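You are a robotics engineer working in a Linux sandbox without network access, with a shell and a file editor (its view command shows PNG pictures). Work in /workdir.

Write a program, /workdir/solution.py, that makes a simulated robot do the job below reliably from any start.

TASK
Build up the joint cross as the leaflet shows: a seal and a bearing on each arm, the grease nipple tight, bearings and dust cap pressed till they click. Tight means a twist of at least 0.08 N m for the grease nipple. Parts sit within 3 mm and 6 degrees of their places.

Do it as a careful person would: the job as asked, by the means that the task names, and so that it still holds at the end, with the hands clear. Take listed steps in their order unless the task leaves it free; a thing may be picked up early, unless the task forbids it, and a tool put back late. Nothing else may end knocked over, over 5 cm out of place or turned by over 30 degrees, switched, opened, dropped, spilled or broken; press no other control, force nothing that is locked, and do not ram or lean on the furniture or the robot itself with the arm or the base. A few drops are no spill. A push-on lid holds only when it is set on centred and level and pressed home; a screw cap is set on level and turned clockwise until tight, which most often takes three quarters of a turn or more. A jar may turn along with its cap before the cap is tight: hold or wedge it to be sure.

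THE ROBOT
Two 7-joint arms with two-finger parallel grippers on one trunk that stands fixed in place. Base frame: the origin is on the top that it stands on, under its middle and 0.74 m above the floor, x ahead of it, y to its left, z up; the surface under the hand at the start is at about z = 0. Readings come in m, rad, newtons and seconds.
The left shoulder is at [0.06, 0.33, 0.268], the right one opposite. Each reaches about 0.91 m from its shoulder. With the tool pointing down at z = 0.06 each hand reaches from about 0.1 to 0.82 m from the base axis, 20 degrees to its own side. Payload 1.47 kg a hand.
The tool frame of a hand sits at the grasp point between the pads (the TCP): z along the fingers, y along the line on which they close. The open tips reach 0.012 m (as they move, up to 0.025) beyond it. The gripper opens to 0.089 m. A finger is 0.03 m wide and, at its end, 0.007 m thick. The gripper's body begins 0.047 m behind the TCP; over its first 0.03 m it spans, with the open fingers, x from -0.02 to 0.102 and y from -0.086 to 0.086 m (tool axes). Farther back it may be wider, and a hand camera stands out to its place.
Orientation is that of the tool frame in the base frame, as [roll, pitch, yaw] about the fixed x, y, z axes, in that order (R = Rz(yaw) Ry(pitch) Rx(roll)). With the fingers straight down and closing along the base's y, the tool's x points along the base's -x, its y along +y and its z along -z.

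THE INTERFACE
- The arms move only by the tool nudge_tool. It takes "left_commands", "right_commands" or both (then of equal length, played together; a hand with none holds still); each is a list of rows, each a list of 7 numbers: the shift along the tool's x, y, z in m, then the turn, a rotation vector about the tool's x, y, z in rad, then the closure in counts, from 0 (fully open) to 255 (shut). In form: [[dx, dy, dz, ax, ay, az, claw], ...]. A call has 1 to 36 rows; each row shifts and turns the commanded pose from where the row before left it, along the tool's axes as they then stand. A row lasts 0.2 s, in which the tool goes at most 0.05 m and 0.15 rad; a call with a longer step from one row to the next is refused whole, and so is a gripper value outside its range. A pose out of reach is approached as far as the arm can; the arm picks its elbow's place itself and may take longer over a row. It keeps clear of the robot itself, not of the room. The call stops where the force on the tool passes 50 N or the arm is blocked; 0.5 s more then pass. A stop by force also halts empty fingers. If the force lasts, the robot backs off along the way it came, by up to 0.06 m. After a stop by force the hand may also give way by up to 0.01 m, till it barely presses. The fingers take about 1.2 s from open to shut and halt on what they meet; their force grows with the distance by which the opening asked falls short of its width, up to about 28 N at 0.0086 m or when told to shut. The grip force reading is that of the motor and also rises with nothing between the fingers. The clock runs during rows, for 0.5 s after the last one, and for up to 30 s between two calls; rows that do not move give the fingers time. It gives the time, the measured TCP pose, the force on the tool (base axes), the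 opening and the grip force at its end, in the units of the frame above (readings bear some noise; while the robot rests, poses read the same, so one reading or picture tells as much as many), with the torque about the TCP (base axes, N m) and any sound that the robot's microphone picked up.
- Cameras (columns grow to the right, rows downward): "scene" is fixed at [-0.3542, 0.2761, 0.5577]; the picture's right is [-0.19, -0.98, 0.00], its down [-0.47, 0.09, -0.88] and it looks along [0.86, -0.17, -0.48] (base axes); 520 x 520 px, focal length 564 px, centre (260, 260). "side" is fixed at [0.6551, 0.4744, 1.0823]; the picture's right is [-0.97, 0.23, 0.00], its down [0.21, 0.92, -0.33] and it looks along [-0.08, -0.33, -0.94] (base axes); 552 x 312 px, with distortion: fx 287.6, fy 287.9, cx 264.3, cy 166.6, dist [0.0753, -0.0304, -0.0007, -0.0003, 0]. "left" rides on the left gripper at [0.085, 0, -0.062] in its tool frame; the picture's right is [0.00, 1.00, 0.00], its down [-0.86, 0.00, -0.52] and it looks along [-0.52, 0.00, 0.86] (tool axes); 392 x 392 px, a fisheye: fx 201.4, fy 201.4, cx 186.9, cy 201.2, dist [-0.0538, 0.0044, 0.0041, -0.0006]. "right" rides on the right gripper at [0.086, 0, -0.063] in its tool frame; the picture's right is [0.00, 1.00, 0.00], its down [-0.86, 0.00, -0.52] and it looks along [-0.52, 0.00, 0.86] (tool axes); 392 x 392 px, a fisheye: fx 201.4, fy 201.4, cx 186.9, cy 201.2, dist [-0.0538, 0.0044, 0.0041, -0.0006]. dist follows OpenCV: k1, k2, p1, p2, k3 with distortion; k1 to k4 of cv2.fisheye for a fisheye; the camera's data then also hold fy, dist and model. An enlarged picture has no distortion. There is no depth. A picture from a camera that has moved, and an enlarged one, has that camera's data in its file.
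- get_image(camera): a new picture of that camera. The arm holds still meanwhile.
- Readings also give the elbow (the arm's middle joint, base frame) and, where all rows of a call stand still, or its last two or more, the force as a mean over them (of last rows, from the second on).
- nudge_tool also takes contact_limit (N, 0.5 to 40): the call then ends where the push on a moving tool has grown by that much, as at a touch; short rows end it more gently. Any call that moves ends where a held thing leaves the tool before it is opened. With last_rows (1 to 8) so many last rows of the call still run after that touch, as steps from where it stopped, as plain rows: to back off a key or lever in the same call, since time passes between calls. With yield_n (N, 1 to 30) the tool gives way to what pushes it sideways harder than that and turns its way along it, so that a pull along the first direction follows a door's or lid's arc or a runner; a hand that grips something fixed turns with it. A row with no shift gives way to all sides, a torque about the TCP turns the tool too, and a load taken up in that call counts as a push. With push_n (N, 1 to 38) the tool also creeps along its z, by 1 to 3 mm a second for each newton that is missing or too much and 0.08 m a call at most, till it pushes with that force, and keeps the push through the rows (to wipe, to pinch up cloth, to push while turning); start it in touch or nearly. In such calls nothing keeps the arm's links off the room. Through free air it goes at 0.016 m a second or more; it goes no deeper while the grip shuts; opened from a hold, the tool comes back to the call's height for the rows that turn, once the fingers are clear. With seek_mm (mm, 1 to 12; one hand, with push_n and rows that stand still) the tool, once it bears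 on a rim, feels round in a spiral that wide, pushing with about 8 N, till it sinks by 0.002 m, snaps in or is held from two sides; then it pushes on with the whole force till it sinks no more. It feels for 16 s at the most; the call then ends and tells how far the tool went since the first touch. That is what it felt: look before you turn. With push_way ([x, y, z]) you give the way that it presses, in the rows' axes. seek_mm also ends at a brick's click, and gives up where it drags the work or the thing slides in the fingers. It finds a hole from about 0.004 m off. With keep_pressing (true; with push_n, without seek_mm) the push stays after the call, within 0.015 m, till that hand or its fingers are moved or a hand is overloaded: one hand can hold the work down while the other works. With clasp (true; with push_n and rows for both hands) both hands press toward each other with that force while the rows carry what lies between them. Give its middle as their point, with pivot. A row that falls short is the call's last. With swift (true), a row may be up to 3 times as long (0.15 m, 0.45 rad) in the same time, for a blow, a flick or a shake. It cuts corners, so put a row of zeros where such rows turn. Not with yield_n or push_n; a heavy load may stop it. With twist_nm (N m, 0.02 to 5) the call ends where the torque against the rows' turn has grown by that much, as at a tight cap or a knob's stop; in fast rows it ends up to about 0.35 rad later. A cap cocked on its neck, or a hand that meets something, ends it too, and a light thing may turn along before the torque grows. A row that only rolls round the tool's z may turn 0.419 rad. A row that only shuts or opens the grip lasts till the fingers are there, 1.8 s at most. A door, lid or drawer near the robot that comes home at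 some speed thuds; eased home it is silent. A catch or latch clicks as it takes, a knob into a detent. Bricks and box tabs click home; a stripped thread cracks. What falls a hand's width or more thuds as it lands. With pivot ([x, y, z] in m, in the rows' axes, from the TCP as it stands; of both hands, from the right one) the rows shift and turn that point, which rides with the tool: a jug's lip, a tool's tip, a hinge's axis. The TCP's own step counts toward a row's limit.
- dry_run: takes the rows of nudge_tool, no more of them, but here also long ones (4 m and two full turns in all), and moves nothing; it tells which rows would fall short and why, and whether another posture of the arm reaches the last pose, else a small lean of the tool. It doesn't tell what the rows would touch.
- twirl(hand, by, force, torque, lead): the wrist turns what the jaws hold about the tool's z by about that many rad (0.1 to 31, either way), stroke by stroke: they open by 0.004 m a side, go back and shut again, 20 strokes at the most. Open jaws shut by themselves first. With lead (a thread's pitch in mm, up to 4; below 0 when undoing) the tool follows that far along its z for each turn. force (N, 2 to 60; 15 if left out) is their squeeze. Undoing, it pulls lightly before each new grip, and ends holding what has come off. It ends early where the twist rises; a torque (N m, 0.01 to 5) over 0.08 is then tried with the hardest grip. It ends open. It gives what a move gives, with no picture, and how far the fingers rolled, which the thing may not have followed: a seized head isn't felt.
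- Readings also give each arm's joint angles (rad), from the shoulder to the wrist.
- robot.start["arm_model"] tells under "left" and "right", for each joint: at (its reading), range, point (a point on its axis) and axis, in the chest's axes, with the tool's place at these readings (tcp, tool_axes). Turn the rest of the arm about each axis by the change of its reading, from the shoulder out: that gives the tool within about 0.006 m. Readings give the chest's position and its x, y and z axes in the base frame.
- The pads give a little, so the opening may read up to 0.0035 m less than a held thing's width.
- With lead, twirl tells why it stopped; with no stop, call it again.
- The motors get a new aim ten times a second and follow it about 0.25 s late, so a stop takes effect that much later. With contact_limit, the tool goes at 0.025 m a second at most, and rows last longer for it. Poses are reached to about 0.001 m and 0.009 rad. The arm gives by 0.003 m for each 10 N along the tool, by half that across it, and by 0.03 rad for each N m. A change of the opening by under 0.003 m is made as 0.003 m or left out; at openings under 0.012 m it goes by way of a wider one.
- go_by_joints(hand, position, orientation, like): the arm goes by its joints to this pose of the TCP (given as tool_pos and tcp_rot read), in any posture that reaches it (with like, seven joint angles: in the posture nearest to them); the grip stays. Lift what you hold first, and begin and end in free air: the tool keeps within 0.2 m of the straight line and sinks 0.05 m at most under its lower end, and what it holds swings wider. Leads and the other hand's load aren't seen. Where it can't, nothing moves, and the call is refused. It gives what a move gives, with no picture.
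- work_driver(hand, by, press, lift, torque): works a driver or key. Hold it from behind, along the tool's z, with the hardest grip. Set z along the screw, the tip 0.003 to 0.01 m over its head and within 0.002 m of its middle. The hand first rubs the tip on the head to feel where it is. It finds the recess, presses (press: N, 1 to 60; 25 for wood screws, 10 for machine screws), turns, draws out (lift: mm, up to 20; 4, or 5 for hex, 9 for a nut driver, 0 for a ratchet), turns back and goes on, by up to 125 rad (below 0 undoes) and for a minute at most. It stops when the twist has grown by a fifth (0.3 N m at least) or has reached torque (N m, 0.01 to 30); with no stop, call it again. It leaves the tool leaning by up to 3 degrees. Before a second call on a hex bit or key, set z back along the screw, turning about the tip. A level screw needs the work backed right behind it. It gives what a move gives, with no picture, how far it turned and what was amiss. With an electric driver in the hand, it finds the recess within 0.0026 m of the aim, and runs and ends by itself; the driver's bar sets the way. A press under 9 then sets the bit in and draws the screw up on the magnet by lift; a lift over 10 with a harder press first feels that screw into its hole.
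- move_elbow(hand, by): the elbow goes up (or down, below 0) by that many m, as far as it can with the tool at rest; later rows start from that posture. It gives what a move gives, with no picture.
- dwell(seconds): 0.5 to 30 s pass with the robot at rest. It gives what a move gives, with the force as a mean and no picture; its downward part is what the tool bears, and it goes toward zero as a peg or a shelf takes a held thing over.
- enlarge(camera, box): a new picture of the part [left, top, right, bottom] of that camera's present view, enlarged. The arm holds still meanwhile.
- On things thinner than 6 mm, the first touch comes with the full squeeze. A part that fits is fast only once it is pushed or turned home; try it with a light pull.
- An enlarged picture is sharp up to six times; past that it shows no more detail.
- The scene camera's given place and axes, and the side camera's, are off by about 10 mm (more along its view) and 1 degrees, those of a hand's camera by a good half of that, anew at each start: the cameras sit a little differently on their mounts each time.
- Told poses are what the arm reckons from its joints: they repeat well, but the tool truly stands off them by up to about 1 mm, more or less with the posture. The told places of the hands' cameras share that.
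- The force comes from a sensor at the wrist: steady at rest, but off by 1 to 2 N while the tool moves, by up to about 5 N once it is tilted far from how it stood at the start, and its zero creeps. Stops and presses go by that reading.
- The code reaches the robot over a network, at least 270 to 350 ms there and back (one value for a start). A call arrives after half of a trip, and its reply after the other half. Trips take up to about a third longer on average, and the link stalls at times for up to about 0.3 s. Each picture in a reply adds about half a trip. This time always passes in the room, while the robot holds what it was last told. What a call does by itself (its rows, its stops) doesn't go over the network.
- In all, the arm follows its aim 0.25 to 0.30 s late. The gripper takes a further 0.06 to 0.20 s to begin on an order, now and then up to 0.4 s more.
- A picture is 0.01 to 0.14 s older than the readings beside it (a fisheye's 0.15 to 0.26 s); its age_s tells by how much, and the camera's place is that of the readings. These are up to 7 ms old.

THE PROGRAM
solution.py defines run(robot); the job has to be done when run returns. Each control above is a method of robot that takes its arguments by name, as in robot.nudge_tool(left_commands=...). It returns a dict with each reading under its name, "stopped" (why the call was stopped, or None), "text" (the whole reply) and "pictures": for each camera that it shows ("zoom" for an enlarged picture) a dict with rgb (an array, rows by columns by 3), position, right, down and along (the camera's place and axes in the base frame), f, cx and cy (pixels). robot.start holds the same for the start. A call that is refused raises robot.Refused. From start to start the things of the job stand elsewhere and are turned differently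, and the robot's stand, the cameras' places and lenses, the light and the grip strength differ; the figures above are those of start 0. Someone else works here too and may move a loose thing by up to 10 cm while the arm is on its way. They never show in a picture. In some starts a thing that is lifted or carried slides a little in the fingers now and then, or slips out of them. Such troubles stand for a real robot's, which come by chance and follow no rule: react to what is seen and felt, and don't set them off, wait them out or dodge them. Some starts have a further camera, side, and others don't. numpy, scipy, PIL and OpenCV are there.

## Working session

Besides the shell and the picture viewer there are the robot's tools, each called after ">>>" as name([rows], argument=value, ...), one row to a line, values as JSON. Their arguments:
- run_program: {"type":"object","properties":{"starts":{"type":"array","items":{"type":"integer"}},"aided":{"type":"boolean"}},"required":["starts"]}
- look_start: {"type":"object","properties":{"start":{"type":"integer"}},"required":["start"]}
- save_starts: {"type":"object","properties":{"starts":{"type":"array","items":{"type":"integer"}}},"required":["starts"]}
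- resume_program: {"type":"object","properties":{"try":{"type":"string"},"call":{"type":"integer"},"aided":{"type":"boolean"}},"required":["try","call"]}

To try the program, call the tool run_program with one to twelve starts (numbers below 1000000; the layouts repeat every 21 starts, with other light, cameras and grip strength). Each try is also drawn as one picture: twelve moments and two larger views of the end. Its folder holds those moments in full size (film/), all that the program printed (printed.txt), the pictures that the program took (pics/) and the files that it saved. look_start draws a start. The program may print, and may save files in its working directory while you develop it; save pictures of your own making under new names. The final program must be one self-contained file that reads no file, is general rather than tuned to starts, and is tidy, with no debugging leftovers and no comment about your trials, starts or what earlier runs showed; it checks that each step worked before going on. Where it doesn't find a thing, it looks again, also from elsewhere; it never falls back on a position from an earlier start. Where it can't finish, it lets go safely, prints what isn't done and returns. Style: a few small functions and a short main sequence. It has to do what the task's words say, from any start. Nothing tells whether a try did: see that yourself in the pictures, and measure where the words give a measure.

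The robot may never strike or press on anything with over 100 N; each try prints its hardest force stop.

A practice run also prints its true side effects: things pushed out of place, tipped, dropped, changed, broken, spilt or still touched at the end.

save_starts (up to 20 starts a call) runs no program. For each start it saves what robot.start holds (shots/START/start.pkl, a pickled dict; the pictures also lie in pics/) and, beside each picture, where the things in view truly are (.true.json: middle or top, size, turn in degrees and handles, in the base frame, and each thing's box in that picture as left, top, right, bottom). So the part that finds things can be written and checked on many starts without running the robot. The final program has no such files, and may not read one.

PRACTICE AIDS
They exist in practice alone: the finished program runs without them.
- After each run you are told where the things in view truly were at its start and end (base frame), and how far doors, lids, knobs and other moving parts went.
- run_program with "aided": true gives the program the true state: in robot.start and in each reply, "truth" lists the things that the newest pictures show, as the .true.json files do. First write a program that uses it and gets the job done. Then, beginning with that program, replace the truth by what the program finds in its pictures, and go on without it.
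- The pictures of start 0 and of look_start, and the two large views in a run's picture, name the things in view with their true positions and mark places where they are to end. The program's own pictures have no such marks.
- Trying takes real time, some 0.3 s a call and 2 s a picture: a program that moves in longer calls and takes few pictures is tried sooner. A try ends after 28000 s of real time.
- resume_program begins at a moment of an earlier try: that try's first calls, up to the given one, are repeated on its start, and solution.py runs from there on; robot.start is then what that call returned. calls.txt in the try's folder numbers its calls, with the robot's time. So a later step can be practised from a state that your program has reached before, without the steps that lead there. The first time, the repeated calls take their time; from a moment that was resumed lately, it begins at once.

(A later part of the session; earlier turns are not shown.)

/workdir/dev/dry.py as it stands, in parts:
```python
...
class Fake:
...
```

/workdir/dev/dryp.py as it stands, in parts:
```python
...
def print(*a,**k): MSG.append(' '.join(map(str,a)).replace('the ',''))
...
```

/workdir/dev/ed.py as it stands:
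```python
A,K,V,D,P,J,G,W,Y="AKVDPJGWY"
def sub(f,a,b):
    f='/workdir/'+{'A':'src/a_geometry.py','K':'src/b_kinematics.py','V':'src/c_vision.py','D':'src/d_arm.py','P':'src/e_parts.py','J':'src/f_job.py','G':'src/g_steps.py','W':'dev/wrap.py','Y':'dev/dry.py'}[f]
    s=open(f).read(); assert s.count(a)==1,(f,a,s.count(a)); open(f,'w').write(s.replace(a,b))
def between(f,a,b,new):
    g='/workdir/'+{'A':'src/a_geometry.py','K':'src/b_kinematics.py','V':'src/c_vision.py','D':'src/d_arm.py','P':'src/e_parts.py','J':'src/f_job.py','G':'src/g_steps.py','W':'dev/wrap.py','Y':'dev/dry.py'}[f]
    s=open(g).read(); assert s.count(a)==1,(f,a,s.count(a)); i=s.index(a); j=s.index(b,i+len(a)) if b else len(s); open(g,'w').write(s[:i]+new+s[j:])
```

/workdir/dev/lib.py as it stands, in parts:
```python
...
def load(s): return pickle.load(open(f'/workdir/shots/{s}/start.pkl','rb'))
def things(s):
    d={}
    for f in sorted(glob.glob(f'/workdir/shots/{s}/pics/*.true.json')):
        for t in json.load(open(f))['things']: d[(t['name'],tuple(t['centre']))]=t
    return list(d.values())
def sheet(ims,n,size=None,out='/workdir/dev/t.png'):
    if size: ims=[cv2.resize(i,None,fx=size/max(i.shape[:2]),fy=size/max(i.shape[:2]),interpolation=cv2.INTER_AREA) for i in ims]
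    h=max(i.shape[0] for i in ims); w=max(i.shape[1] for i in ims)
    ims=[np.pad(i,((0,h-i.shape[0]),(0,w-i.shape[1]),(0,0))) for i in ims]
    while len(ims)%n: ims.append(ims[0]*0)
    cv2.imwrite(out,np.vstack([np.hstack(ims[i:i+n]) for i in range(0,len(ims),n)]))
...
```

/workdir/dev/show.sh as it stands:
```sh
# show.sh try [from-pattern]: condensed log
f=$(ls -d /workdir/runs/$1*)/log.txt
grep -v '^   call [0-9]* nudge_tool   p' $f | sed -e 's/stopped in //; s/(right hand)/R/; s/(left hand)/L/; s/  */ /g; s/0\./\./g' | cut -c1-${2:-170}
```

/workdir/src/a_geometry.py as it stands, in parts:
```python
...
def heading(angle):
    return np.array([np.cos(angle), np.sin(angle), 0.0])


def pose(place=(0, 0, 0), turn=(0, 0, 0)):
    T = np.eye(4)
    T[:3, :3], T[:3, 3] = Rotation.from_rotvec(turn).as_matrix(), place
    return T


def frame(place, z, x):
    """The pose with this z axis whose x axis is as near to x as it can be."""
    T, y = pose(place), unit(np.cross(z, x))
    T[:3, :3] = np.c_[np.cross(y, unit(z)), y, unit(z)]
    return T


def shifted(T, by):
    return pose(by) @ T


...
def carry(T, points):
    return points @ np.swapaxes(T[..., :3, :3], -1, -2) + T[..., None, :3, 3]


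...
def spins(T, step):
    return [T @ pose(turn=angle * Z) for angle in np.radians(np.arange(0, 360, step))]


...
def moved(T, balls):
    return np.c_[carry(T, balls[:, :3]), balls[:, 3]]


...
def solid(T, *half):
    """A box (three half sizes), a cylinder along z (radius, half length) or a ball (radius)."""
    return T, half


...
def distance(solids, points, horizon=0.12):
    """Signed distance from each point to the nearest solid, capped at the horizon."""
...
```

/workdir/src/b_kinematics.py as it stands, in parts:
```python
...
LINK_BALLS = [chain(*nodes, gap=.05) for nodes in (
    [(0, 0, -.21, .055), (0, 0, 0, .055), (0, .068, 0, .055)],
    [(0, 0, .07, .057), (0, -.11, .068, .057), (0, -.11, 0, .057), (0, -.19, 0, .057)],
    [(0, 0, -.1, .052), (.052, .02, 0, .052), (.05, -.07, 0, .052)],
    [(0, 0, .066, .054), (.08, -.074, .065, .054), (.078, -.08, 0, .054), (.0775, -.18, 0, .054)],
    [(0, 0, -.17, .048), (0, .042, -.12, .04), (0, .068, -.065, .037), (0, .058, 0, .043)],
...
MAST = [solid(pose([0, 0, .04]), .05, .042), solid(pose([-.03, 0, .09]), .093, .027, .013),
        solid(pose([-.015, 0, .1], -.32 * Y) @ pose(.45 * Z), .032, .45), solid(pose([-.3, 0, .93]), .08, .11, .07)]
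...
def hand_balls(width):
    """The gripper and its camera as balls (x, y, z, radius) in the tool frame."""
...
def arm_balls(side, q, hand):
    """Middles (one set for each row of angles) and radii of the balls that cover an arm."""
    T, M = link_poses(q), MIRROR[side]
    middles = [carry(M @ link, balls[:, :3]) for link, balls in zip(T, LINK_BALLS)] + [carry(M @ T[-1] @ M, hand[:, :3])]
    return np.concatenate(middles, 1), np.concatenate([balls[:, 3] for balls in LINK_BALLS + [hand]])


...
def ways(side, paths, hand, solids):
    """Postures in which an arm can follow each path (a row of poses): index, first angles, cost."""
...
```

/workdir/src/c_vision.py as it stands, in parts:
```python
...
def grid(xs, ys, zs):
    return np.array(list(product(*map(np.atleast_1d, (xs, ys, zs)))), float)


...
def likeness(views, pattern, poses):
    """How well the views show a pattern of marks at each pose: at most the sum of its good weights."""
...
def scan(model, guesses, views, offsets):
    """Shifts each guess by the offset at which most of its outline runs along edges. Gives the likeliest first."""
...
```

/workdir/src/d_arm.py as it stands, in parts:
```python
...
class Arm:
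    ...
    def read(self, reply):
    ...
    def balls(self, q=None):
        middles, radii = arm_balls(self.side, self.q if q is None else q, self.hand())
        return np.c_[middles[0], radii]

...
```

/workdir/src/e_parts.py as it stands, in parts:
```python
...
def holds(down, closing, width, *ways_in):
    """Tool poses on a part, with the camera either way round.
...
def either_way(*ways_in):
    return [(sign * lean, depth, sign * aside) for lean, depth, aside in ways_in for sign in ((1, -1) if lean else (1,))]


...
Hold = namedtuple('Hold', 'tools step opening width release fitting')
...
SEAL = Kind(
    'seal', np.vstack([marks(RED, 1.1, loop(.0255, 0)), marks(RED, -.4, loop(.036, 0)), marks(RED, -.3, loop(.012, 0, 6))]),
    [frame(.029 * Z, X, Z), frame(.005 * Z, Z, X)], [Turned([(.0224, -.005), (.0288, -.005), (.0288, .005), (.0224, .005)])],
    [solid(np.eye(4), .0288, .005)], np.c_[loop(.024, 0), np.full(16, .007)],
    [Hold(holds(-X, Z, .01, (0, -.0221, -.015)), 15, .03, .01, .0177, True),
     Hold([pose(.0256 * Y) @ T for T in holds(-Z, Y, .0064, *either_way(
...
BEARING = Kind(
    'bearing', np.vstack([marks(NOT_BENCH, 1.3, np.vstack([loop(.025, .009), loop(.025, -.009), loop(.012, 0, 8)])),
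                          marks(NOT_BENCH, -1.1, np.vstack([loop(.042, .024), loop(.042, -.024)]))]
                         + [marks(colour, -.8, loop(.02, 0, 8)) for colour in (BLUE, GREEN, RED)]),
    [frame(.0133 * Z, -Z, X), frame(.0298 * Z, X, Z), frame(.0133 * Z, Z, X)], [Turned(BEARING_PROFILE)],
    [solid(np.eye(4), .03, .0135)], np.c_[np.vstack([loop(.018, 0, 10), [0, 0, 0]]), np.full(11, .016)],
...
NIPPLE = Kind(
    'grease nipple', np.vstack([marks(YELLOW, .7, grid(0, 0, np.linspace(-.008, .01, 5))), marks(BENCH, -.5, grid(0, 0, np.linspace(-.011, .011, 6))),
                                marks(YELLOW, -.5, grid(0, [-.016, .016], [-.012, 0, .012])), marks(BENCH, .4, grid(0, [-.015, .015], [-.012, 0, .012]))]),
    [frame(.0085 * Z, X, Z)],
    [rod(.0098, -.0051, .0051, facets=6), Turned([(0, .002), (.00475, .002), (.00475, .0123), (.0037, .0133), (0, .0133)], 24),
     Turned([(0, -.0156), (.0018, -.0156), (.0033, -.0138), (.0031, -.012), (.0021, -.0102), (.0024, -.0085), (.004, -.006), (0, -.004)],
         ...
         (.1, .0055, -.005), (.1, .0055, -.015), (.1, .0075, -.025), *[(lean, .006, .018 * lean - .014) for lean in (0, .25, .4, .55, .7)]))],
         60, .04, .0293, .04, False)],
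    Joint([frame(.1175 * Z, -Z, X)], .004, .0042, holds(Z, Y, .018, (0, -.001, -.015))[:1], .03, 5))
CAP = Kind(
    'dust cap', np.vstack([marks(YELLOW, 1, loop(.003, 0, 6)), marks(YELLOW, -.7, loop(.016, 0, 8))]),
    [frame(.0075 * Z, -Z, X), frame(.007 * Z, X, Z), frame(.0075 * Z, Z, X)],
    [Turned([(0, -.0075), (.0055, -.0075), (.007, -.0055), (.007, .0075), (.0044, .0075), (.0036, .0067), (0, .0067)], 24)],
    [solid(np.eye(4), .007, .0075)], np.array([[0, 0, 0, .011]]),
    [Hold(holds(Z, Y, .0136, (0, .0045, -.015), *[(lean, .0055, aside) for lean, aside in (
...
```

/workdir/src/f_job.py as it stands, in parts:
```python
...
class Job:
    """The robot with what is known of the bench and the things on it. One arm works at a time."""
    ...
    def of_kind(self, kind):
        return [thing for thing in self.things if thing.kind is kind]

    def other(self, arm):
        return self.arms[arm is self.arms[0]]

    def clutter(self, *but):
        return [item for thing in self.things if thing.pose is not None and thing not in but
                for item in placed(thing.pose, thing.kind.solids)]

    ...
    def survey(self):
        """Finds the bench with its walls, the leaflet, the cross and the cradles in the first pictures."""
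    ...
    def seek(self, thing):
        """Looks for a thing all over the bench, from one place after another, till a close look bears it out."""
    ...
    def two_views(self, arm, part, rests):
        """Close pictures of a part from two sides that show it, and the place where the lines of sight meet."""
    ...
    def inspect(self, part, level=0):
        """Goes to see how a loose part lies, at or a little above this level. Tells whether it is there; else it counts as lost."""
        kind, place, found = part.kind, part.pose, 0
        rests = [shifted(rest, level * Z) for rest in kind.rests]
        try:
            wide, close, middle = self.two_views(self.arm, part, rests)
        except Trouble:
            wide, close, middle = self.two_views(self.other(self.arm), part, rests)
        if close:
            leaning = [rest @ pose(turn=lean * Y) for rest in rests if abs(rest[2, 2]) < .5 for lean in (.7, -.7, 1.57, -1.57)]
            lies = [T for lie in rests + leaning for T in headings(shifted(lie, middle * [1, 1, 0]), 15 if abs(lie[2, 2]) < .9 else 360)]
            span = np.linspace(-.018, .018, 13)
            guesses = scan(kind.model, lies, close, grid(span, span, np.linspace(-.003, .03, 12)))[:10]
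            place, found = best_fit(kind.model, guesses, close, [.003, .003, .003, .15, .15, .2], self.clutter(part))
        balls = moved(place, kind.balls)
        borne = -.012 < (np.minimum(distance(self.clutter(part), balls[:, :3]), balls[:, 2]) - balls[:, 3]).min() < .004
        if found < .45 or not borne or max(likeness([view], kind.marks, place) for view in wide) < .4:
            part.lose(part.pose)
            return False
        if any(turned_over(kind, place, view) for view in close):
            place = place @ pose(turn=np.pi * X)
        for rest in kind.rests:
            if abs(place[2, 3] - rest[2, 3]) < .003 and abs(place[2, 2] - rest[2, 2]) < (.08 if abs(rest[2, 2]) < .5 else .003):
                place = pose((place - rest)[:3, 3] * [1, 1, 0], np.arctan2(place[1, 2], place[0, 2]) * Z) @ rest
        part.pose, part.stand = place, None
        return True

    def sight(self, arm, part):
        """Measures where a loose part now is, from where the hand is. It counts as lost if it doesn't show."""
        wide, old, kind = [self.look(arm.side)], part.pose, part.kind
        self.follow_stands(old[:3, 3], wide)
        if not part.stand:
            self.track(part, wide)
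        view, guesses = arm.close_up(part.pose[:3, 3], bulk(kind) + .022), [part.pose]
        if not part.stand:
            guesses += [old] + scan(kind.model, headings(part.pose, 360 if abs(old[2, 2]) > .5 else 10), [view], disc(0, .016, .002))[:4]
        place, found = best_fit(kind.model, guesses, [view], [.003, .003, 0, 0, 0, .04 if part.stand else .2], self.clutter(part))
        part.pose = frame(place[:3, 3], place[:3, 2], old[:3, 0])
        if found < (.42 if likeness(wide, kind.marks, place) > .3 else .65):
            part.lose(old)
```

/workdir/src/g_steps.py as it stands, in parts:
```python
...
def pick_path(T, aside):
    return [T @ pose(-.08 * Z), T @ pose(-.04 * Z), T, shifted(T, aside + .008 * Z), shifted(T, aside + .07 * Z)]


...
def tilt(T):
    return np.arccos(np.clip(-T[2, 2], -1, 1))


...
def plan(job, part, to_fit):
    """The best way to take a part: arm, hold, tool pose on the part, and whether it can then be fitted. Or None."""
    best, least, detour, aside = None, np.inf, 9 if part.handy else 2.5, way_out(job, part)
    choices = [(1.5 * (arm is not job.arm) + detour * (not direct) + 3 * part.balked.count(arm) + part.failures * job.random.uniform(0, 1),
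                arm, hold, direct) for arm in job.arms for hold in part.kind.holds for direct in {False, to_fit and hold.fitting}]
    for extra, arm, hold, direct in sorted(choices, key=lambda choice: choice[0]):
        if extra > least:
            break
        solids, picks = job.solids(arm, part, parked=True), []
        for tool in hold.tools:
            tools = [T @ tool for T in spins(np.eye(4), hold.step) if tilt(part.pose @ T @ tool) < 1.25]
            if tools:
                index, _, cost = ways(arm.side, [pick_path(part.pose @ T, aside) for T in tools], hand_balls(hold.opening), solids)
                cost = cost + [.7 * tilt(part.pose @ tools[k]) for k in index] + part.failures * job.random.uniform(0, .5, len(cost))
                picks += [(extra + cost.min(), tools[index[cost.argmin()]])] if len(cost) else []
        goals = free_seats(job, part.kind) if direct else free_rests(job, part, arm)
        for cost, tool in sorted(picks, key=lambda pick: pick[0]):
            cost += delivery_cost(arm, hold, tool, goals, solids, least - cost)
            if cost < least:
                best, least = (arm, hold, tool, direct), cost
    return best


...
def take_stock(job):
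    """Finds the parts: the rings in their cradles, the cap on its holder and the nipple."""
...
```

```bash
cd /workdir && sh dev/show.sh 026_start60 150 | awk '/^\[314/{f=1} f' | grep -v "track\|spot " | sed -n '9,45p'; for k in seal bearing "grease nipple" "dust cap"; do echo $k $(grep -h "sight $k found" runs/02[36]_*/log.txt | sed 's/.*found //; s/ at.*//' | sort | head -14); done
```

```text
 #77 inspect bearing found .17 at [.7386 .1608 .0235] moved [-3.6 -7. -3.3] turn [-.087 -.9 2.793] 
 #82 inspect bearing found .23 at [.739 .1443 .0381] moved [ -1.4 -14.3 5.3] turn [-.046 -.094 -.163] 
 posture off 415 [ 1.44 .58 -.22 2.05 -.17 -.2 -.01] [1.449, .592, -.293, 2.019, -.513, -.195, .311]
 #83 inspect bearing found .23 at [ .4029 -.3114 .0272] moved [-12. -33.3 -17.6] turn [-.86 -.509 2.403] 
 #88 inspect bearing found .22 at [ .5554 -.0735 .0521] moved [1.4 -6.9 7.3] turn [.518 .596 1.442] 
 #93 inspect bearing found .18 at [.7771 .2015 .0582] moved [-2.4 2.8 -1.6] turn [ .14 -.064 -.05 ] 
 #94 inspect bearing found .40 at [.8381 .0988 .039 ] moved [-11. .1 .2] turn [-.393 .21 -.317] 
 #99 inspect bearing found .24 at [ .6835 -.0151 .0596] moved [21.1 -2.7 8.8] turn [ .017 -.019 -.273] 
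 #100 calibrate cross found .10 at [.3704 .0443 .0013] moved [ .5 -.9 1.3] turn [ . . -.012] 
 mount [ .0918 -.0037 -.0646] [-.4209 -.4173 1.5435]
 #100 calibrate cross found .82 at [.37 .044 .0013] moved [-.4 -.3 .1] turn [. . .008] 
 mount [ .0937 -.0056 -.0653] [-.4296 -.4172 1.5367]
the right arm finds no way
[486 t1028] recover !!!!
[488 t1043] mount ==== bearing
the left arm finds no way
[492 t1052] recover !!!!
[493 t1054] mount ==== bearing
the right arm finds no way
[494 t1055] recover !!!!
[496 t1060] mount ==== bearing
 #103 sight bearing found .79 at [.7485 .0828 .0378] moved [-.3 -.1 . ] turn [. . .002] 
[503 t1070] take right bearing hold 0 tilt 30 aside .00
[508 t1084] put_on w .0596
 #104 measure_held bearing found .83 at [ .4428 -.0282 .0771] moved [-1.1 -.4 .6] turn [ . -. .] 
 #105 put_on cross found .33 at [.3694 .0448 . ] moved [-.4 -.4 . ] turn [. . .] 
 call 525 nudge_tool {'heard': 'snap'} p [ .418 -.0039 .0946] F [14.1, -16.4, -3.8] w .0596
 #106 short_of_seat bearing found .80 at [ .4197 -.0044 .0782] moved [ .2 -.1 -.3] turn [-.001 -.003 -. ] 
[529 t1118] mount ==== bearing
 #109 sight bearing found .69 at [.8493 .0855 .0378] moved [ .5 -.5 . ] turn [ . . -.005] 
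[540 t1138] take left bearing hold 0 tilt 30 aside .00
[546 t1156] put_on w .0596
 #110 measure_held bearing found .76 at [.2979 .117 .0772] moved [-. . .8] turn [-. -.005 . ] 
 #111 put_on cross found .00 at [.3699 .0452 . ] moved [. . .] turn [. . .] 
 call 563 nudge_tool {'heard': 'snap'} p [.321 .094 .0933] F [-13.1, 16.5, -.4] w .0596
 #112 short_of_seat bearing found .89 at [.3204 .0947 .078 ] moved [-. -.3 . ] turn [-. -.006 -. ] 
[567 t1190] mount ==== bearing
seal 0.28 0.30 0.35 0.36 0.44 0.49 0.53 0.54 0.55 0.59 0.59 0.61 0.63 0.64
bearing 0.59 0.63 0.65 0.65 0.66 0.66 0.67 0.67 0.68 0.68 0.68 0.69 0.69 0.69
grease nipple 0.70 0.70 0.71 0.73 0.73 0.73 0.74 0.74 0.75 0.75 0.75 0.75 0.75 0.76
dust cap 0.80 0.81 0.85 0.86 0.87 0.87 0.88 0.88 0.89 0.92 0.94 0.94 0.95 0.95
```

>>> save_starts(starts=[62,55])

```text
shots/62: start.pkl, pics/000_scene.true.json, pics/000_right.true.json, pics/000_left.true.json, pics/000_side.true.json
shots/55: start.pkl, pics/000_scene.true.json, pics/000_right.true.json, pics/000_left.true.json, pics/000_side.true.json
```

View /workdir/runs/026_start62/film.png

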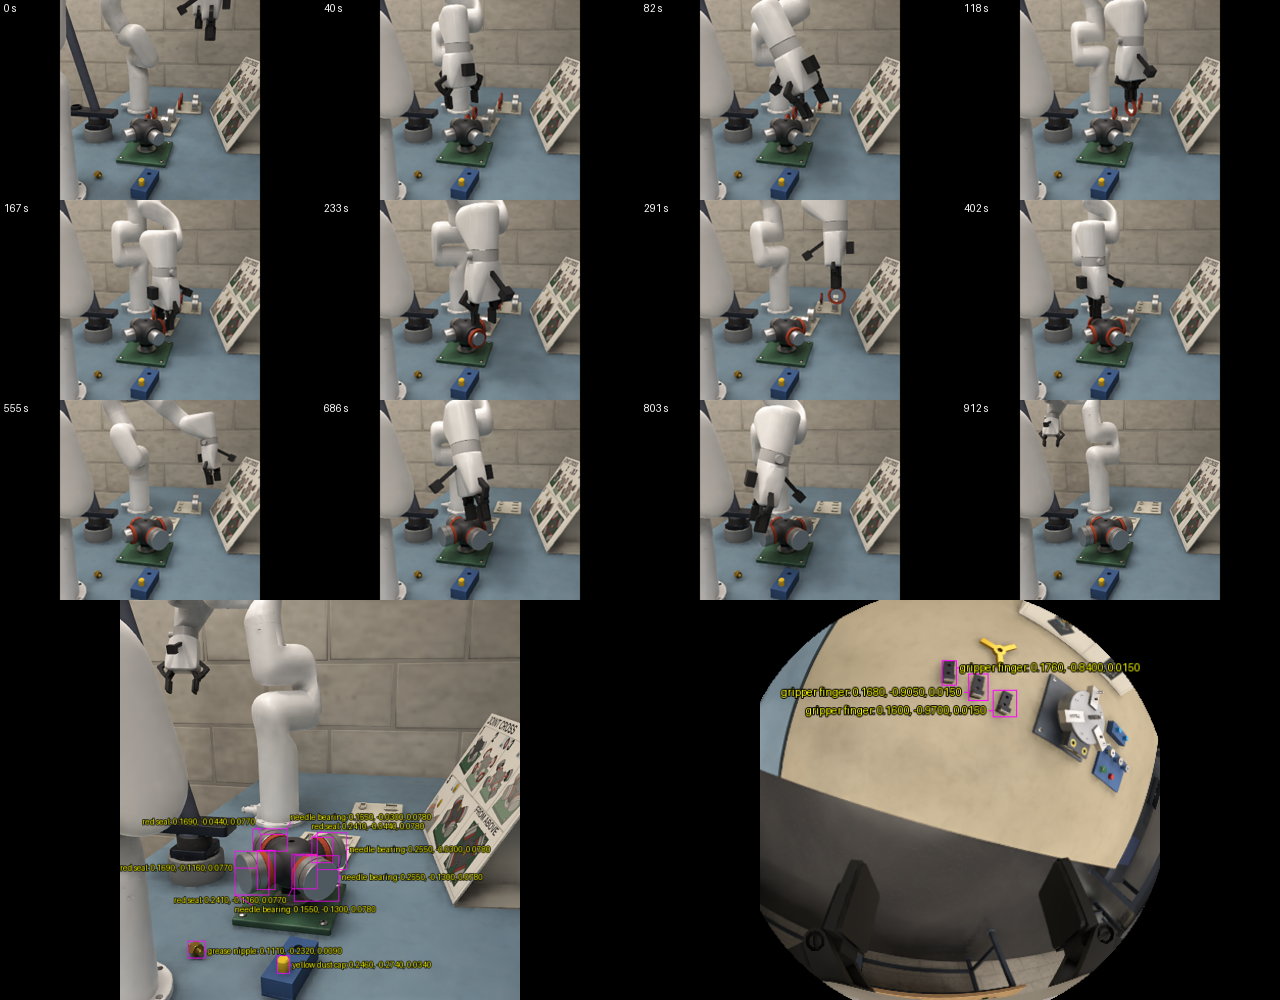

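```bash
cd /workdir && cat dev/lib.py; cat src/a_geometry.py | sed -n 1,110p
```

```text
import glob,pickle,json,sys,time

for _f in sorted(glob.glob('/workdir/src/[a-x]_*.py')): exec(compile(open(_f).read(),_f,'exec'))
np.set_printoptions(precision=4,suppress=True,linewidth=170)
def load(s): return pickle.load(open(f'/workdir/shots/{s}/start.pkl','rb'))
def things(s):
    d={}
    for f in sorted(glob.glob(f'/workdir/shots/{s}/pics/*.true.json')):
        for t in json.load(open(f))['things']: d[(t['name'],tuple(t['centre']))]=t
    return list(d.values())
def sheet(ims,n,size=None,out='/workdir/dev/t.png'):
    if size: ims=[cv2.resize(i,None,fx=size/max(i.shape[:2]),fy=size/max(i.shape[:2]),interpolation=cv2.INTER_AREA) for i in ims]
    h=max(i.shape[0] for i in ims); w=max(i.shape[1] for i in ims)
    ims=[np.pad(i,((0,h-i.shape[0]),(0,w-i.shape[1]),(0,0))) for i in ims]
    while len(ims)%n: ims.append(ims[0]*0)
    cv2.imwrite(out,np.vstack([np.hstack(ims[i:i+n]) for i in range(0,len(ims),n)]))
class Dummy:
    def __init__(s,T,w,mount): s.pose,s.width,s.mount=T,w,mount
def overlay(view,items,scale=1.,blockers=()):
    im=cv2.resize(view.data['rgb'][:,:,::-1],None,fx=scale,fy=scale,interpolation=cv2.INTER_CUBIC)
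    for model,T in items:
        P,_,_=outline(model,T,view,view.camera(),blockers)
        for u in (view.project(carry(T,P))[0]+.5)*scale-.5: cv2.circle(im,tuple(int(round(a*16)) for a in u),12,(255,0,255),-1,cv2.LINE_AA,4)
    return im
M0=pose([0.0942,-0.0051,-0.0759],[-0.4326,-0.4093,1.5238])
PAL=np.array([(200,170,120),(0,120,200),(255,0,0),(0,200,0),(0,0,255),(0,255,255),(255,255,255),(70,0,70)],"f4")
def classim(v):
    c=v.colours()*[1,.6,1,1,1,1,1,1]; k=c.argmax(-1); m=c.max(-1)[...,None]
    im=(PAL[k]*m+(1-m)*110)
    im[v.depth<9]*=.5
    return im.astype('u1')
class R0:
    def __init__(s,n): s.start=load(n)
def unlog(e):
    V=[]
    for p in e['views']:
        v=View(p['data']); v.fingers=p['fingers']
        if p['tool'] is not None: v.arm=Dummy(p['tool'],0,p['mount']); v.tool=p['tool']
        if p['depth'] is not None: v.depth=p['depth'].astype('f4')
        V.append(v)
    return V
def model_of(e): return {k.name:k for k in (SEAL,BEARING,NIPPLE,CAP,CROSS,CRADLE,HOLDER)}[e['name']].model
def log(r): return pickle.load(open(glob.glob(f'/workdir/runs/{r}*/log.pkl')[0],'rb'))
"""Builds up a joint cross: four seals, four bearings, the grease nipple and its dust cap.

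Poses are 4 x 4 matrices in the base frame. A round part's own z is its axis, pointing the way
that it goes on. Things are found coarsely by their colours and then measured by their edges.
"""
from collections import namedtuple
from copy import copy
from itertools import product

import cv2
import numpy as np
from numpy.linalg import inv, norm
from scipy.sparse.csgraph import dijkstra
from scipy.spatial.distance import cdist
from scipy.spatial.transform import Rotation

X, Y, Z = np.eye(3)


class Trouble(Exception):
    """A step didn't work and may be tried again."""


# ---------------------------------------------------------------- geometry

def unit(v):
    return v / np.maximum(norm(v, axis=-1, keepdims=True), 1e-12)


def heading(angle):
    return np.array([np.cos(angle), np.sin(angle), 0.0])


def pose(place=(0, 0, 0), turn=(0, 0, 0)):
    T = np.eye(4)
    T[:3, :3], T[:3, 3] = Rotation.from_rotvec(turn).as_matrix(), place
    return T


def frame(place, z, x):
    """The pose with this z axis whose x axis is as near to x as it can be."""
    T, y = pose(place), unit(np.cross(z, x))
    T[:3, :3] = np.c_[np.cross(y, unit(z)), y, unit(z)]
    return T


def shifted(T, by):
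    return pose(by) @ T


def turn_of(T):
    return Rotation.from_matrix(T[:3, :3]).as_rotvec()


def carry(T, points):
    return points @ np.swapaxes(T[..., :3, :3], -1, -2) + T[..., None, :3, 3]


def gap_between(A, B):
    """How far apart two poses are, with 0.1 rad counted as 0.01 m."""
    return norm(A[:3, 3] - B[:3, 3]) + .1 * norm(turn_of(inv(A) @ B))


def spins(T, step):
    return [T @ pose(turn=angle * Z) for angle in np.radians(np.arange(0, 360, step))]


def headings(T, step):
    """The pose turned on the spot, about the vertical."""
    return [S @ pose(-T[:3, 3]) @ T for S in spins(pose(T[:3, 3]), step)]


def moved(T, balls):
    return np.c_[carry(T, balls[:, :3]), balls[:, 3]]


def chain(*nodes, gap):
    """Points along a polyline, at most `gap` apart. Further columns are interpolated too."""
    nodes = np.array(nodes, float)
    legs = [np.linspace(a, b, int(norm((b - a)[:3]) / gap) + 1, endpoint=False) for a, b in zip(nodes, nodes[1:])]
    return np.vstack(legs + [nodes[-1]])


def solid(T, *half):
    """A box (three half sizes), a cylinder along z (radius, half length) or a ball (radius)."""
    return T, half


def placed(T, solids):
    return [(T @ S, half) for S, half in solids]


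def distance(solids, points, horizon=0.12):
    """Signed distance from each point to the nearest solid, capped at the horizon."""
    flat = points.reshape(-1, 3)
    out = np.full(len(flat), horizon)
    square = (flat ** 2).sum(1)
    for T, half in solids:
        middle = T[:3, 3]
        near = np.nonzero(square - 2 * flat @ middle + middle @ middle < (norm(half) + horizon) ** 2)[0]
        if len(near):
            d = np.abs((flat[near] - middle) @ T[:3, :3]).T
            if len(half) < 3:
                d = np.array([np.hypot(d[0], d[1]), d[2]] if len(half) == 2 else [norm(d, axis=0)])
            d = d - np.array(half)[:, None]
            out[near] = np.minimum(out[near], norm(np.maximum(d, 0), axis=0) + np.minimum(d.max(0), 0))
    return out.reshape(points.shape[:-1])
```

```bash
cd /workdir && export OMP_NUM_THREADS=1 && cat > dev/p1.py <<'E'
src=open('/workdir/dev/dry.py').read().split("if __name__")[0]; exec(src)
def setup(n):
    global F,S
    S=n; F=Fake(n); job=Job(F); job.survey(); take_stock(job); return job
def fill(job):
    for kind in (SEAL,BEARING):
        for k,p in enumerate(job.of_kind(kind)): p.seat=k; p.stand=None; p.done=True; p.pose=job.cross.pose@kind.joint.seats[k]
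E
cat > dev/p2.py <<'E'
exec(open('/workdir/dev/p1.py').read())
job=setup(62); n=job.of_kind(NIPPLE)[0]; job.seek(n); print(n.pose[:3,3],n.pose[:3,2],[a.parking.round(2) for a in job.arms])
def stats():
  for flip in (0,1):
    T0=n.pose@pose(turn=flip*np.pi*X)
    for arm in job.arms:
      for lab,solids in (('all',job.solids(arm,n,parked=True)),('noarm',MAST+job.clutter(n)),('none',[])):
        out=[]
        for hold in NIPPLE.holds:
            tools=[T0@T@tool for tool in hold.tools for T in spins(np.eye(4),60) if tilt(T0@T@tool)<1.25]
            i,q,c=ways(arm.side,[pick_path(T,0*Z) for T in tools],hand_balls(hold.opening),solids)
            out.append('%d/%d'%(len(set(i)),len(tools)))
        print(flip,arm.side,lab,out)
stats(); c=plan(job,n,True); print(c and (c[0].side,c[3]))
fill(job); stats()
E
python3 dev/p2.py
```

```text
[ 0.111  -0.232   0.0085] [-0.866  0.5    0.   ] [array([-1.98,  0.29,  0.13,  1.38,  0.25,  1.5 , -2.25]), array([-2.6 ,  0.21,  0.25,  1.54, -0.29,  1.66,  2.5 ])]
0 right all ['0/3', '0/54', '0/258']
0 right noarm ['0/3', '0/54', '0/258']
0 right none ['0/3', '0/54', '6/258']
0 left all ['0/3', '0/54', '0/258']
0 left noarm ['1/3', '13/54', '41/258']
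0 left none ['1/3', '15/54', '90/258']
1 right all ['0/3', '0/54', '0/258']
1 right noarm ['0/3', '0/54', '0/258']
1 right none ['0/3', '0/54', '6/258']
1 left all ['0/3', '0/54', '0/258']
1 left noarm ['1/3', '13/54', '41/258']
1 left none ['1/3', '15/54', '90/258']
None
0 right all ['0/3', '0/54', '0/258']
0 right noarm ['0/3', '0/54', '0/258']
0 right none ['0/3', '0/54', '6/258']
0 left all ['0/3', '0/54', '0/258']
0 left noarm ['1/3', '13/54', '37/258']
0 left none ['1/3', '15/54', '90/258']
1 right all ['0/3', '0/54', '0/258']
1 right noarm ['0/3', '0/54', '0/258']
1 right none ['0/3', '0/54', '6/258']
1 left all ['0/3', '0/54', '0/258']
1 left noarm ['1/3', '13/54', '37/258']
1 left none ['1/3', '15/54', '90/258']
```

```bash
cd /workdir && export OMP_NUM_THREADS=1 && cat > dev/p2.py <<'E'
exec(open('/workdir/dev/p1.py').read())
job=setup(62); n=job.of_kind(NIPPLE)[0]; job.seek(n); fill(job)
R,L=job.arms; T0=n.pose
ob=R.balls(R.parking); ob=ob[ob[:,3]>.015]
for hi,hold in enumerate(NIPPLE.holds):
    tools=[T0@T@tool for tool in hold.tools for T in spins(np.eye(4),60) if tilt(T0@T@tool)<1.25]
    hb=hand_balls(hold.opening)
    i,q,c=ways('left',[pick_path(T,0*Z) for T in tools],hb,MAST+job.clutter(n))
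    m,r=arm_balls('left',q,hb)
    g=norm(m[:,:,None]-ob[None,None,:,:3],axis=-1)-r[None,:,None]-ob[None,None,:,3]
    gm=g.reshape(len(g),-1); o=np.argsort(-gm.min(1))[:4]
    for k in o:
        a,b=np.unravel_index(gm[k].argmin(),g.shape[1:]); print(hi,'gap %.3f'%gm[k].min(),'mine',a,m[k,a].round(2),r[a],'other',b,ob[b].round(3),'z',tools[i[k]][:3,2].round(2))
print([len(b) for b in LINK_BALLS])
E
python3 dev/p2.py
```

```text
0 gap -0.013 mine 63 [ 0.11 -0.29  0.18] 0.019 other 3 [ 0.06  -0.33   0.184  0.055] z [-0.09  0.05 -1.  ]
0 gap -0.013 mine 63 [ 0.11 -0.29  0.18] 0.019 other 3 [ 0.06  -0.33   0.184  0.055] z [-0.09  0.05 -1.  ]
0 gap -0.013 mine 63 [ 0.11 -0.29  0.18] 0.019 other 3 [ 0.06  -0.33   0.184  0.055] z [-0.09  0.05 -1.  ]
0 gap -0.013 mine 63 [ 0.11 -0.29  0.18] 0.019 other 3 [ 0.06  -0.33   0.184  0.055] z [-0.09  0.05 -1.  ]
1 gap 0.031 mine 82 [ 0.03 -0.23  0.13] 0.019 other 2 [ 0.06  -0.33   0.142  0.055] z [ 0.49 -0.28 -0.83]
1 gap 0.031 mine 82 [ 0.03 -0.23  0.13] 0.019 other 2 [ 0.06  -0.33   0.142  0.055] z [ 0.49 -0.28 -0.83]
1 gap 0.031 mine 82 [ 0.03 -0.23  0.13] 0.019 other 2 [ 0.06  -0.33   0.142  0.055] z [ 0.49 -0.28 -0.83]
1 gap 0.031 mine 82 [ 0.03 -0.23  0.13] 0.019 other 2 [ 0.06  -0.33   0.142  0.055] z [ 0.49 -0.28 -0.83]
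2 gap -0.015 mine 87 [ 0.07 -0.26  0.19] 0.028 other 3 [ 0.06  -0.33   0.184  0.055] z [-0.05 -0.26 -0.96]
2 gap -0.015 mine 87 [ 0.07 -0.26  0.19] 0.028 other 3 [ 0.06  -0.33   0.184  0.055] z [-0.05 -0.26 -0.96]
2 gap -0.015 mine 87 [ 0.07 -0.26  0.19] 0.028 other 3 [ 0.06  -0.33   0.184  0.055] z [-0.05 -0.26 -0.96]
2 gap -0.015 mine 87 [ 0.07 -0.26  0.19] 0.028 other 3 [ 0.06  -0.33   0.184  0.055] z [-0.05 -0.26 -0.96]
[8, 8, 6, 9, 7, 7]
```

```bash
cd /workdir && export OMP_NUM_THREADS=1 && cp -r src src_bak4 && python3 - <<'E'
exec(open('dev/ed.py').read())
sub(P,"""         60, .04, .0293, .04, False)],
""","""         60, .04, .0293, .04, False),
     Hold([pose(turn=skew * X) @ T for skew in (.3, -.3, .6, -.6, .9, -.9) for T in holds(-X, Y, .0235, *either_way(
         *[(lean, .0064, .018 * lean - .014) for lean in (0, .25, .45, .65, .85)]))], 60, .036, .0235, .036, False)],
""")
sub(G,"""    choices = [(1.5 * (arm is not job.arm) + detour * (not direct) + 3 * part.balked.count(arm) + part.failures * job.random.uniform(0, 1),
                arm, hold, direct) for arm in job.arms for hold in part.kind.holds for direct in {False, to_fit and hold.fitting}]
""","""    choices = [(1.5 * (arm is not job.arm) + 3 * part.balked.count(arm) + detour * (not direct) + .2 * k ** 2
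                + part.failures * job.random.uniform(0, 1), arm, hold, direct)
               for arm in job.arms for k, hold in enumerate(part.kind.holds) for direct in {False, to_fit and hold.fitting}]
""")
E
cat > dev/p2.py <<'E'
exec(open('/workdir/dev/p1.py').read())
for s,P in ((62,None),(55,frame([.6361,-.1864,.0085],[.54,-.84,0],Z))):
    job=setup(s); n=job.of_kind(NIPPLE)[0]; job.seek(n); fill(job)
    if P is not None: n.pose=P
    t=time.time(); c=plan(job,n,True); print(s,c and (c[0].side,[h is c[1] for h in NIPPLE.holds].index(True),c[3],(n.pose@c[2])[:3,2]),time.time()-t)
E
python3 dev/p2.py
```

```text
62 ('left', 3, False, array([-0.2301, -0.0909, -0.9689])) 1.9862966537475586
55 ('right', 3, False, array([ 0.0125,  0.4348, -0.9004])) 0.8715550899505615
```

```bash
cd /workdir && export OMP_NUM_THREADS=1 && cat > dev/p3.py <<'E'
exec(open('/workdir/dev/p1.py').read())
rng=np.random.default_rng(int(sys.argv[1])); N=int(sys.argv[2])
for s in map(int,sys.argv[3:]):
    job=setup(s); n=job.of_kind(NIPPLE)[0]; job.seek(n); c0=job.cross.pose[:3,3]
    for kind in (SEAL,NIPPLE,CAP):
        part=job.of_kind(kind)[0]; part.stand=None; keep=part.pose
        if kind is NIPPLE: fill(job)
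        bad=[];tot=0
        while tot<N:
            p=c0+rng.uniform(.07,.2)*heading(rng.uniform(0,7)); T=pose(p,rng.uniform(0,7)*Z)@kind.rests[{SEAL.name:1,NIPPLE.name:0,CAP.name:rng.choice([0,1,1,2])}[kind.name]]
            b=moved(T,kind.balls); sol=job.clutter(part)+MAST+[solid(pose([.06,y,0]),.065,.2) for y in (.33,-.33)]
            if (distance(sol,b[:,:3])-b[:,3]).min()<0: continue
            part.pose=T; tot+=1
            if plan(job,part,True) is None: bad.append('(%.0f,%.0f)'%tuple(1000*carry(inv(job.cross.pose),p[None])[0,:2]))
        print(s,kind.name,'%d/%d'%(len(bad),tot),*bad,flush=True); part.pose=keep
E
(timeout 560 python3 dev/p3.py 1 30 0 55 > /tmp/d1.txt 2>&1 &) ; timeout 560 python3 dev/p3.py 2 30 14 3 2>&1 | cut -c1-300; sleep 5; cut -c1-300 /tmp/d1.txt
```

```text
14 seal 1/30 (109,58)
14 grease nipple 1/30 (98,5)
14 dust cap 8/30 (-185,-48) (104,53) (-9,140) (-88,-23) (-149,-103) (112,95) (53,-88) (-17,-89)
3 seal 0/30
3 grease nipple 5/30 (-89,-53) (45,95) (178,-54) (45,99) (52,95)
3 dust cap 6/30 (-32,95) (-4,104) (121,101) (60,92) (10,104) (46,93)
0 seal 0/30
0 grease nipple 0/30
0 dust cap 0/30
55 seal 1/30 (46,-184)
55 grease nipple 8/30 (-6,-104) (64,-144) (-96,-48) (39,-121) (79,-175) (-29,-108) (21,-136) (92,-74)
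55 dust cap 8/30 (142,-103) (40,-99) (-105,-88) (19,-131) (-41,-110) (-7,-101) (58,-120) (-12,-120)
```

```bash
cd /workdir && sh dev/show.sh 026_start56 170 | grep -v "track\|spot \|calibrate\|mount \[" | awk '/cannot be carried/{f=1} {a[NR]=$0} f&&!g{for(i=NR-4;i<NR;i++)print a[i]; g=1} f' | head -48 | cut -c1-150
```

```text
 #8 sight seal found .99 at [ .1452 -.1565 .037 ] moved [ .2 -. . ] turn [. . .001] 
[53 t106] take right seal hold 0 tilt 15 aside .00
 call 60 nudge_tool row 7 R: the held thing left the t p [ .1479 -.1449 .143 ] F [-.2, .0, .1] w .0
[60 t122] put_on w .0000
the seal cannot be carried on
[60 t122] recover !!!!
[62 t126] mount ==== seal
 #17 inspect seal found .63 at [ .1744 -.1581 .018 ] moved [-1.4 .2 1. ] turn [ .077 -.008 2.479] 
 #20 sight seal found .70 at [ .175 -.159 .018] moved [ .5 -.9 . ] turn [-. -. -.071] 
[78 t157] take right seal hold 1 tilt 19 aside .00
[83 t171] set_down w .0095
 #21 measure_held seal found .86 at [ .4879 -.4358 .0589] moved [-2.3 .2 -.8] turn [ .122 .119 -.071] 
 #22 sight seal found .99 at [ .4849 -.4349 .029 ] moved [-2.5 -.1 . ] turn [ . . -.029] 
[104 t210] take right seal hold 0 tilt 0 aside .00
[109 t223] put_on w .0100
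 call 110 go_by_joints stopped R: the held thing left the {'heard': 'thud', 'stopped (right hand)': 'the held thing left the tool; the commanded pose 
 posture off 110 [-.25 -.68 . 2.75 . 1.07 -1.04] [-.234, -.316, -.009, 2.505, -.005, .955, 1.105]
the right arm was stopped on its way
[110 t227] recover !!!!
[112 t231] mount ==== seal
 #29 inspect seal found .75 at [ .3661 -.4262 .0045] moved [ .7 1. -.5] turn [ .005 -.03 .045] 
 #32 sight seal found .75 at [ .3663 -.4262 .005 ] moved [ .2 -. . ] turn [. . .148] 
[128 t260] take right seal hold 1 tilt 22 aside .00
[133 t274] set_down w .0095
 #33 measure_held seal found .89 at [ .4852 -.4324 .0558] moved [-2.7 -1.1 3. ] turn [.001 .017 .008] 
 #34 sight seal found .36 at [ .4895 -.4381 .029 ] moved [4.9 1.3 . ] turn [. . .035] 
 #35 inspect seal found .70 at [ .4778 -.4418 .0048] moved [ 1. 1.1 -.2] turn [ .006 -.03 .055] 
 #36 sight seal found .71 at [ .4782 -.4413 .005 ] moved [.4 .5 . ] turn [. . .067] 
[168 t337] take right seal hold 1 tilt 22 aside .00
 call 175 nudge_tool row 5 R: the held thing left the t p [ .4538 -.4483 .0693] F [.3, -.1, -.1] w .0
[175 t352] set_down w .0000
the seal cannot be carried on
[175 t352] recover !!!!
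[177 t357] mount ==== seal
 #39 sight seal found .99 at [ .1702 -.0596 .037 ] moved [.6 .7 . ] turn [ . . -.005] 
[183 t364] take right seal hold 0 tilt 0 aside .00
[188 t377] put_on w .0100
 #40 measure_held seal found .98 at [ .3213 -.395 .0782] moved [ .2 -.2 -.1] turn [-.002 .002 -.005] 
 #41 put_on cross found .75 at [ .2548 -.3303 . ] moved [-.3 -.5 . ] turn [. . .] 
[207 t408] push_home 
 #42 short_of_seat seal found .81 at [ .3011 -.3753 .0776] moved [ -.4 -. -13.8] turn [ .003 .017 -. ] 
 #43 short_of_seat seal found .81 at [ .2917 -.3661 .0778] moved [-.2 -.1 -.6] turn [.001 .013 . ] 
[226 t437] mount ==== seal
 #46 sight seal found 1.00 at [.1201 .0869 .037 ] moved [-.1 -.2 . ] turn [ . . -.005] 
[233 t448] take right seal hold 0 tilt 0 aside .00
[238 t461] put_on w .0100
 call 240 go_by_joints stopped R: the held thing left the {'stopped (right hand)': 'the held thing left the tool; the commanded pose is now the measur
 posture off 240 [ .73 -.45 .08 2.58 .02 1. -.81] [.841, -.374, .138, 2.524, .042, .981, -1.421]
```

```bash
cd /workdir && export OMP_NUM_THREADS=1 && python3 - <<'E'
exec(open('dev/ed.py').read())
sub(J,"""        kind, place, found = part.kind, part.pose, 0
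        rests = [shifted(rest, level * Z) for rest in kind.rests]
        try:
            wide, close, middle = self.two_views(self.arm, part, rests)
        except Trouble:
            wide, close, middle = self.two_views(self.other(self.arm), part, rests)
""","""        kind, place, close, found = part.kind, part.pose, [], 0
        rests = [shifted(rest, level * Z) for rest in kind.rests]
        for arm in (self.arm, self.other(self.arm)):
            try:
                wide, close, middle = self.two_views(arm, part, rests)
                break
            except Trouble as trouble:
                print(trouble)
""")
sub(J,"guesses = scan(kind.model, lies, close, grid(span, span, np.linspace(-.003, .03, 12)))[:10]","guesses = [place] + scan(kind.model, lies, close, grid(span, span, np.linspace(-.003, .03, 12)))[:10]")
sub(J,"if found < (.42 if likeness(wide, kind.marks, place) > .3 else .65):","if found < (.42 if part.stand or likeness(wide, kind.marks, place) > .3 else .65):")
E
ls shots/1/pics; python3 - <<'E'
exec(open('/workdir/dev/lib.py').read())
for t in things(1): print(t['name'],t['centre'],t.get('size'),t.get('yaw'))
s=load(1); sheet([p['rgb'][:,:,::-1] for p in s['pictures'].values()],2,640)
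E
```

```text
000_left.json
000_left.png
000_left.true.json
000_right.json
000_right.png
000_right.true.json
000_scene.json
000_scene.png
000_scene.true.json
000_side.json
000_side.png
000_side.true.json
red seal [0.555, 0.19, 0.037] [0.058, 0.058, 0.01] 174.0
red seal [0.456, 0.201, 0.037] [0.058, 0.058, 0.01] 174.0
red seal [0.806, -0.019, 0.037] [0.058, 0.058, 0.01] 175.0
red seal [0.706, -0.01, 0.037] [0.058, 0.058, 0.01] 175.0
needle bearing [0.547, 0.116, 0.038] [0.06, 0.059, 0.027] 174.0
needle bearing [0.448, 0.127, 0.038] [0.06, 0.059, 0.027] 174.0
needle bearing [0.799, -0.094, 0.038] [0.06, 0.059, 0.027] 175.0
needle bearing [0.7, -0.085, 0.038] [0.06, 0.059, 0.027] 175.0
grease nipple [0.18, 0.023, 0.009] [0.02, 0.017, 0.029] 39.0
yellow dust cap [0.047, 0.11, 0.034] [0.014, 0.014, 0.015] -67.0
leaflet [0.531, -0.037, 0.08] [0.42, 0.193, 0.265] -86.0
bearing cradle [0.501, 0.156, 0.008] [0.19, 0.13, 0.015] 174.0
```

View /workdir/dev/t.png

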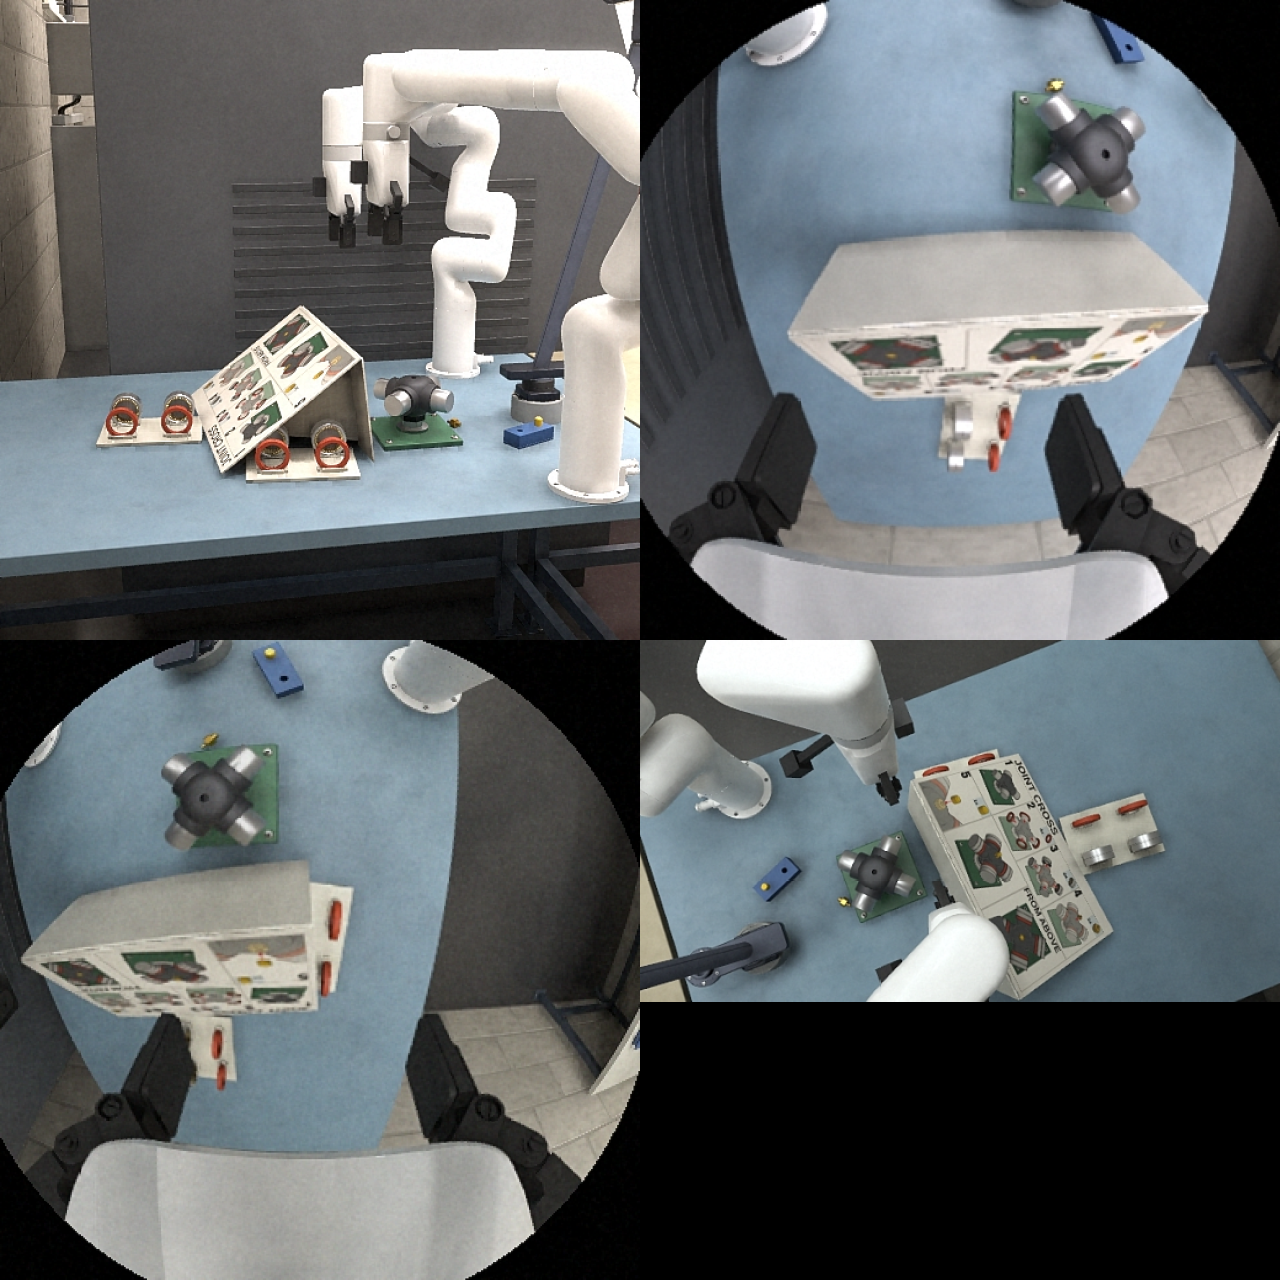

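>>> save_starts(starts=[22,43,64])

```text
shots/22: start.pkl, pics/000_scene.true.json, pics/000_right.true.json, pics/000_left.true.json, pics/000_side.true.json
shots/43: start.pkl, pics/000_scene.true.json, pics/000_right.true.json, pics/000_left.true.json, pics/000_side.true.json
shots/64: start.pkl, pics/000_scene.true.json, pics/000_right.true.json, pics/000_left.true.json, pics/000_side.true.json
```

```bash
cd /workdir && export OMP_NUM_THREADS=1 && python3 - <<'E'
exec(open('/workdir/dev/lib.py').read())
for s in (22,43,64): print(s,[(t['name'][:9],t['centre'],t['yaw']) for t in things(s) if 'leaf' in t['name'] or 'crad' in t['name'] or 'nipple' in t['name']])
E
timeout 500 python3 dev/dry.py 1 2>&1 | uniq -c | cut -c1-300
```

```text
22 [('grease ni', [0.18, 0.023, 0.009], 39.0), ('leaflet', [0.531, -0.037, 0.08], -86.0), ('bearing c', [0.501, 0.156, 0.008], 174.0), ('nipple ho', [0.069, 0.119, 0.017], -157.0)]
43 [('grease ni', [0.18, 0.023, 0.009], 39.0), ('leaflet', [0.531, -0.037, 0.08], -86.0), ('bearing c', [0.501, 0.156, 0.008], 174.0)]
64 [('grease ni', [0.18, 0.023, 0.009], 39.0), ('leaflet', [0.531, -0.037, 0.08], -86.0), ('bearing c', [0.501, 0.156, 0.008], 174.0)]
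     13 no hand can get at the bearing
      1 Stopped: the bearing could not be fitted
      1 Not done: 2 x bearing
      1 Not done: 1 x grease nipple
      1 Not done: 1 x dust cap
      1 1 t26 calls 374 low 0.015 Rg2/5>5 Ls1/29>29 Ls0/15>0 Ls1/29>29 Ls0/15>0 Ls0/15>15 Ls0/30>30 Lb0/15>0 Rb0/30>0
```

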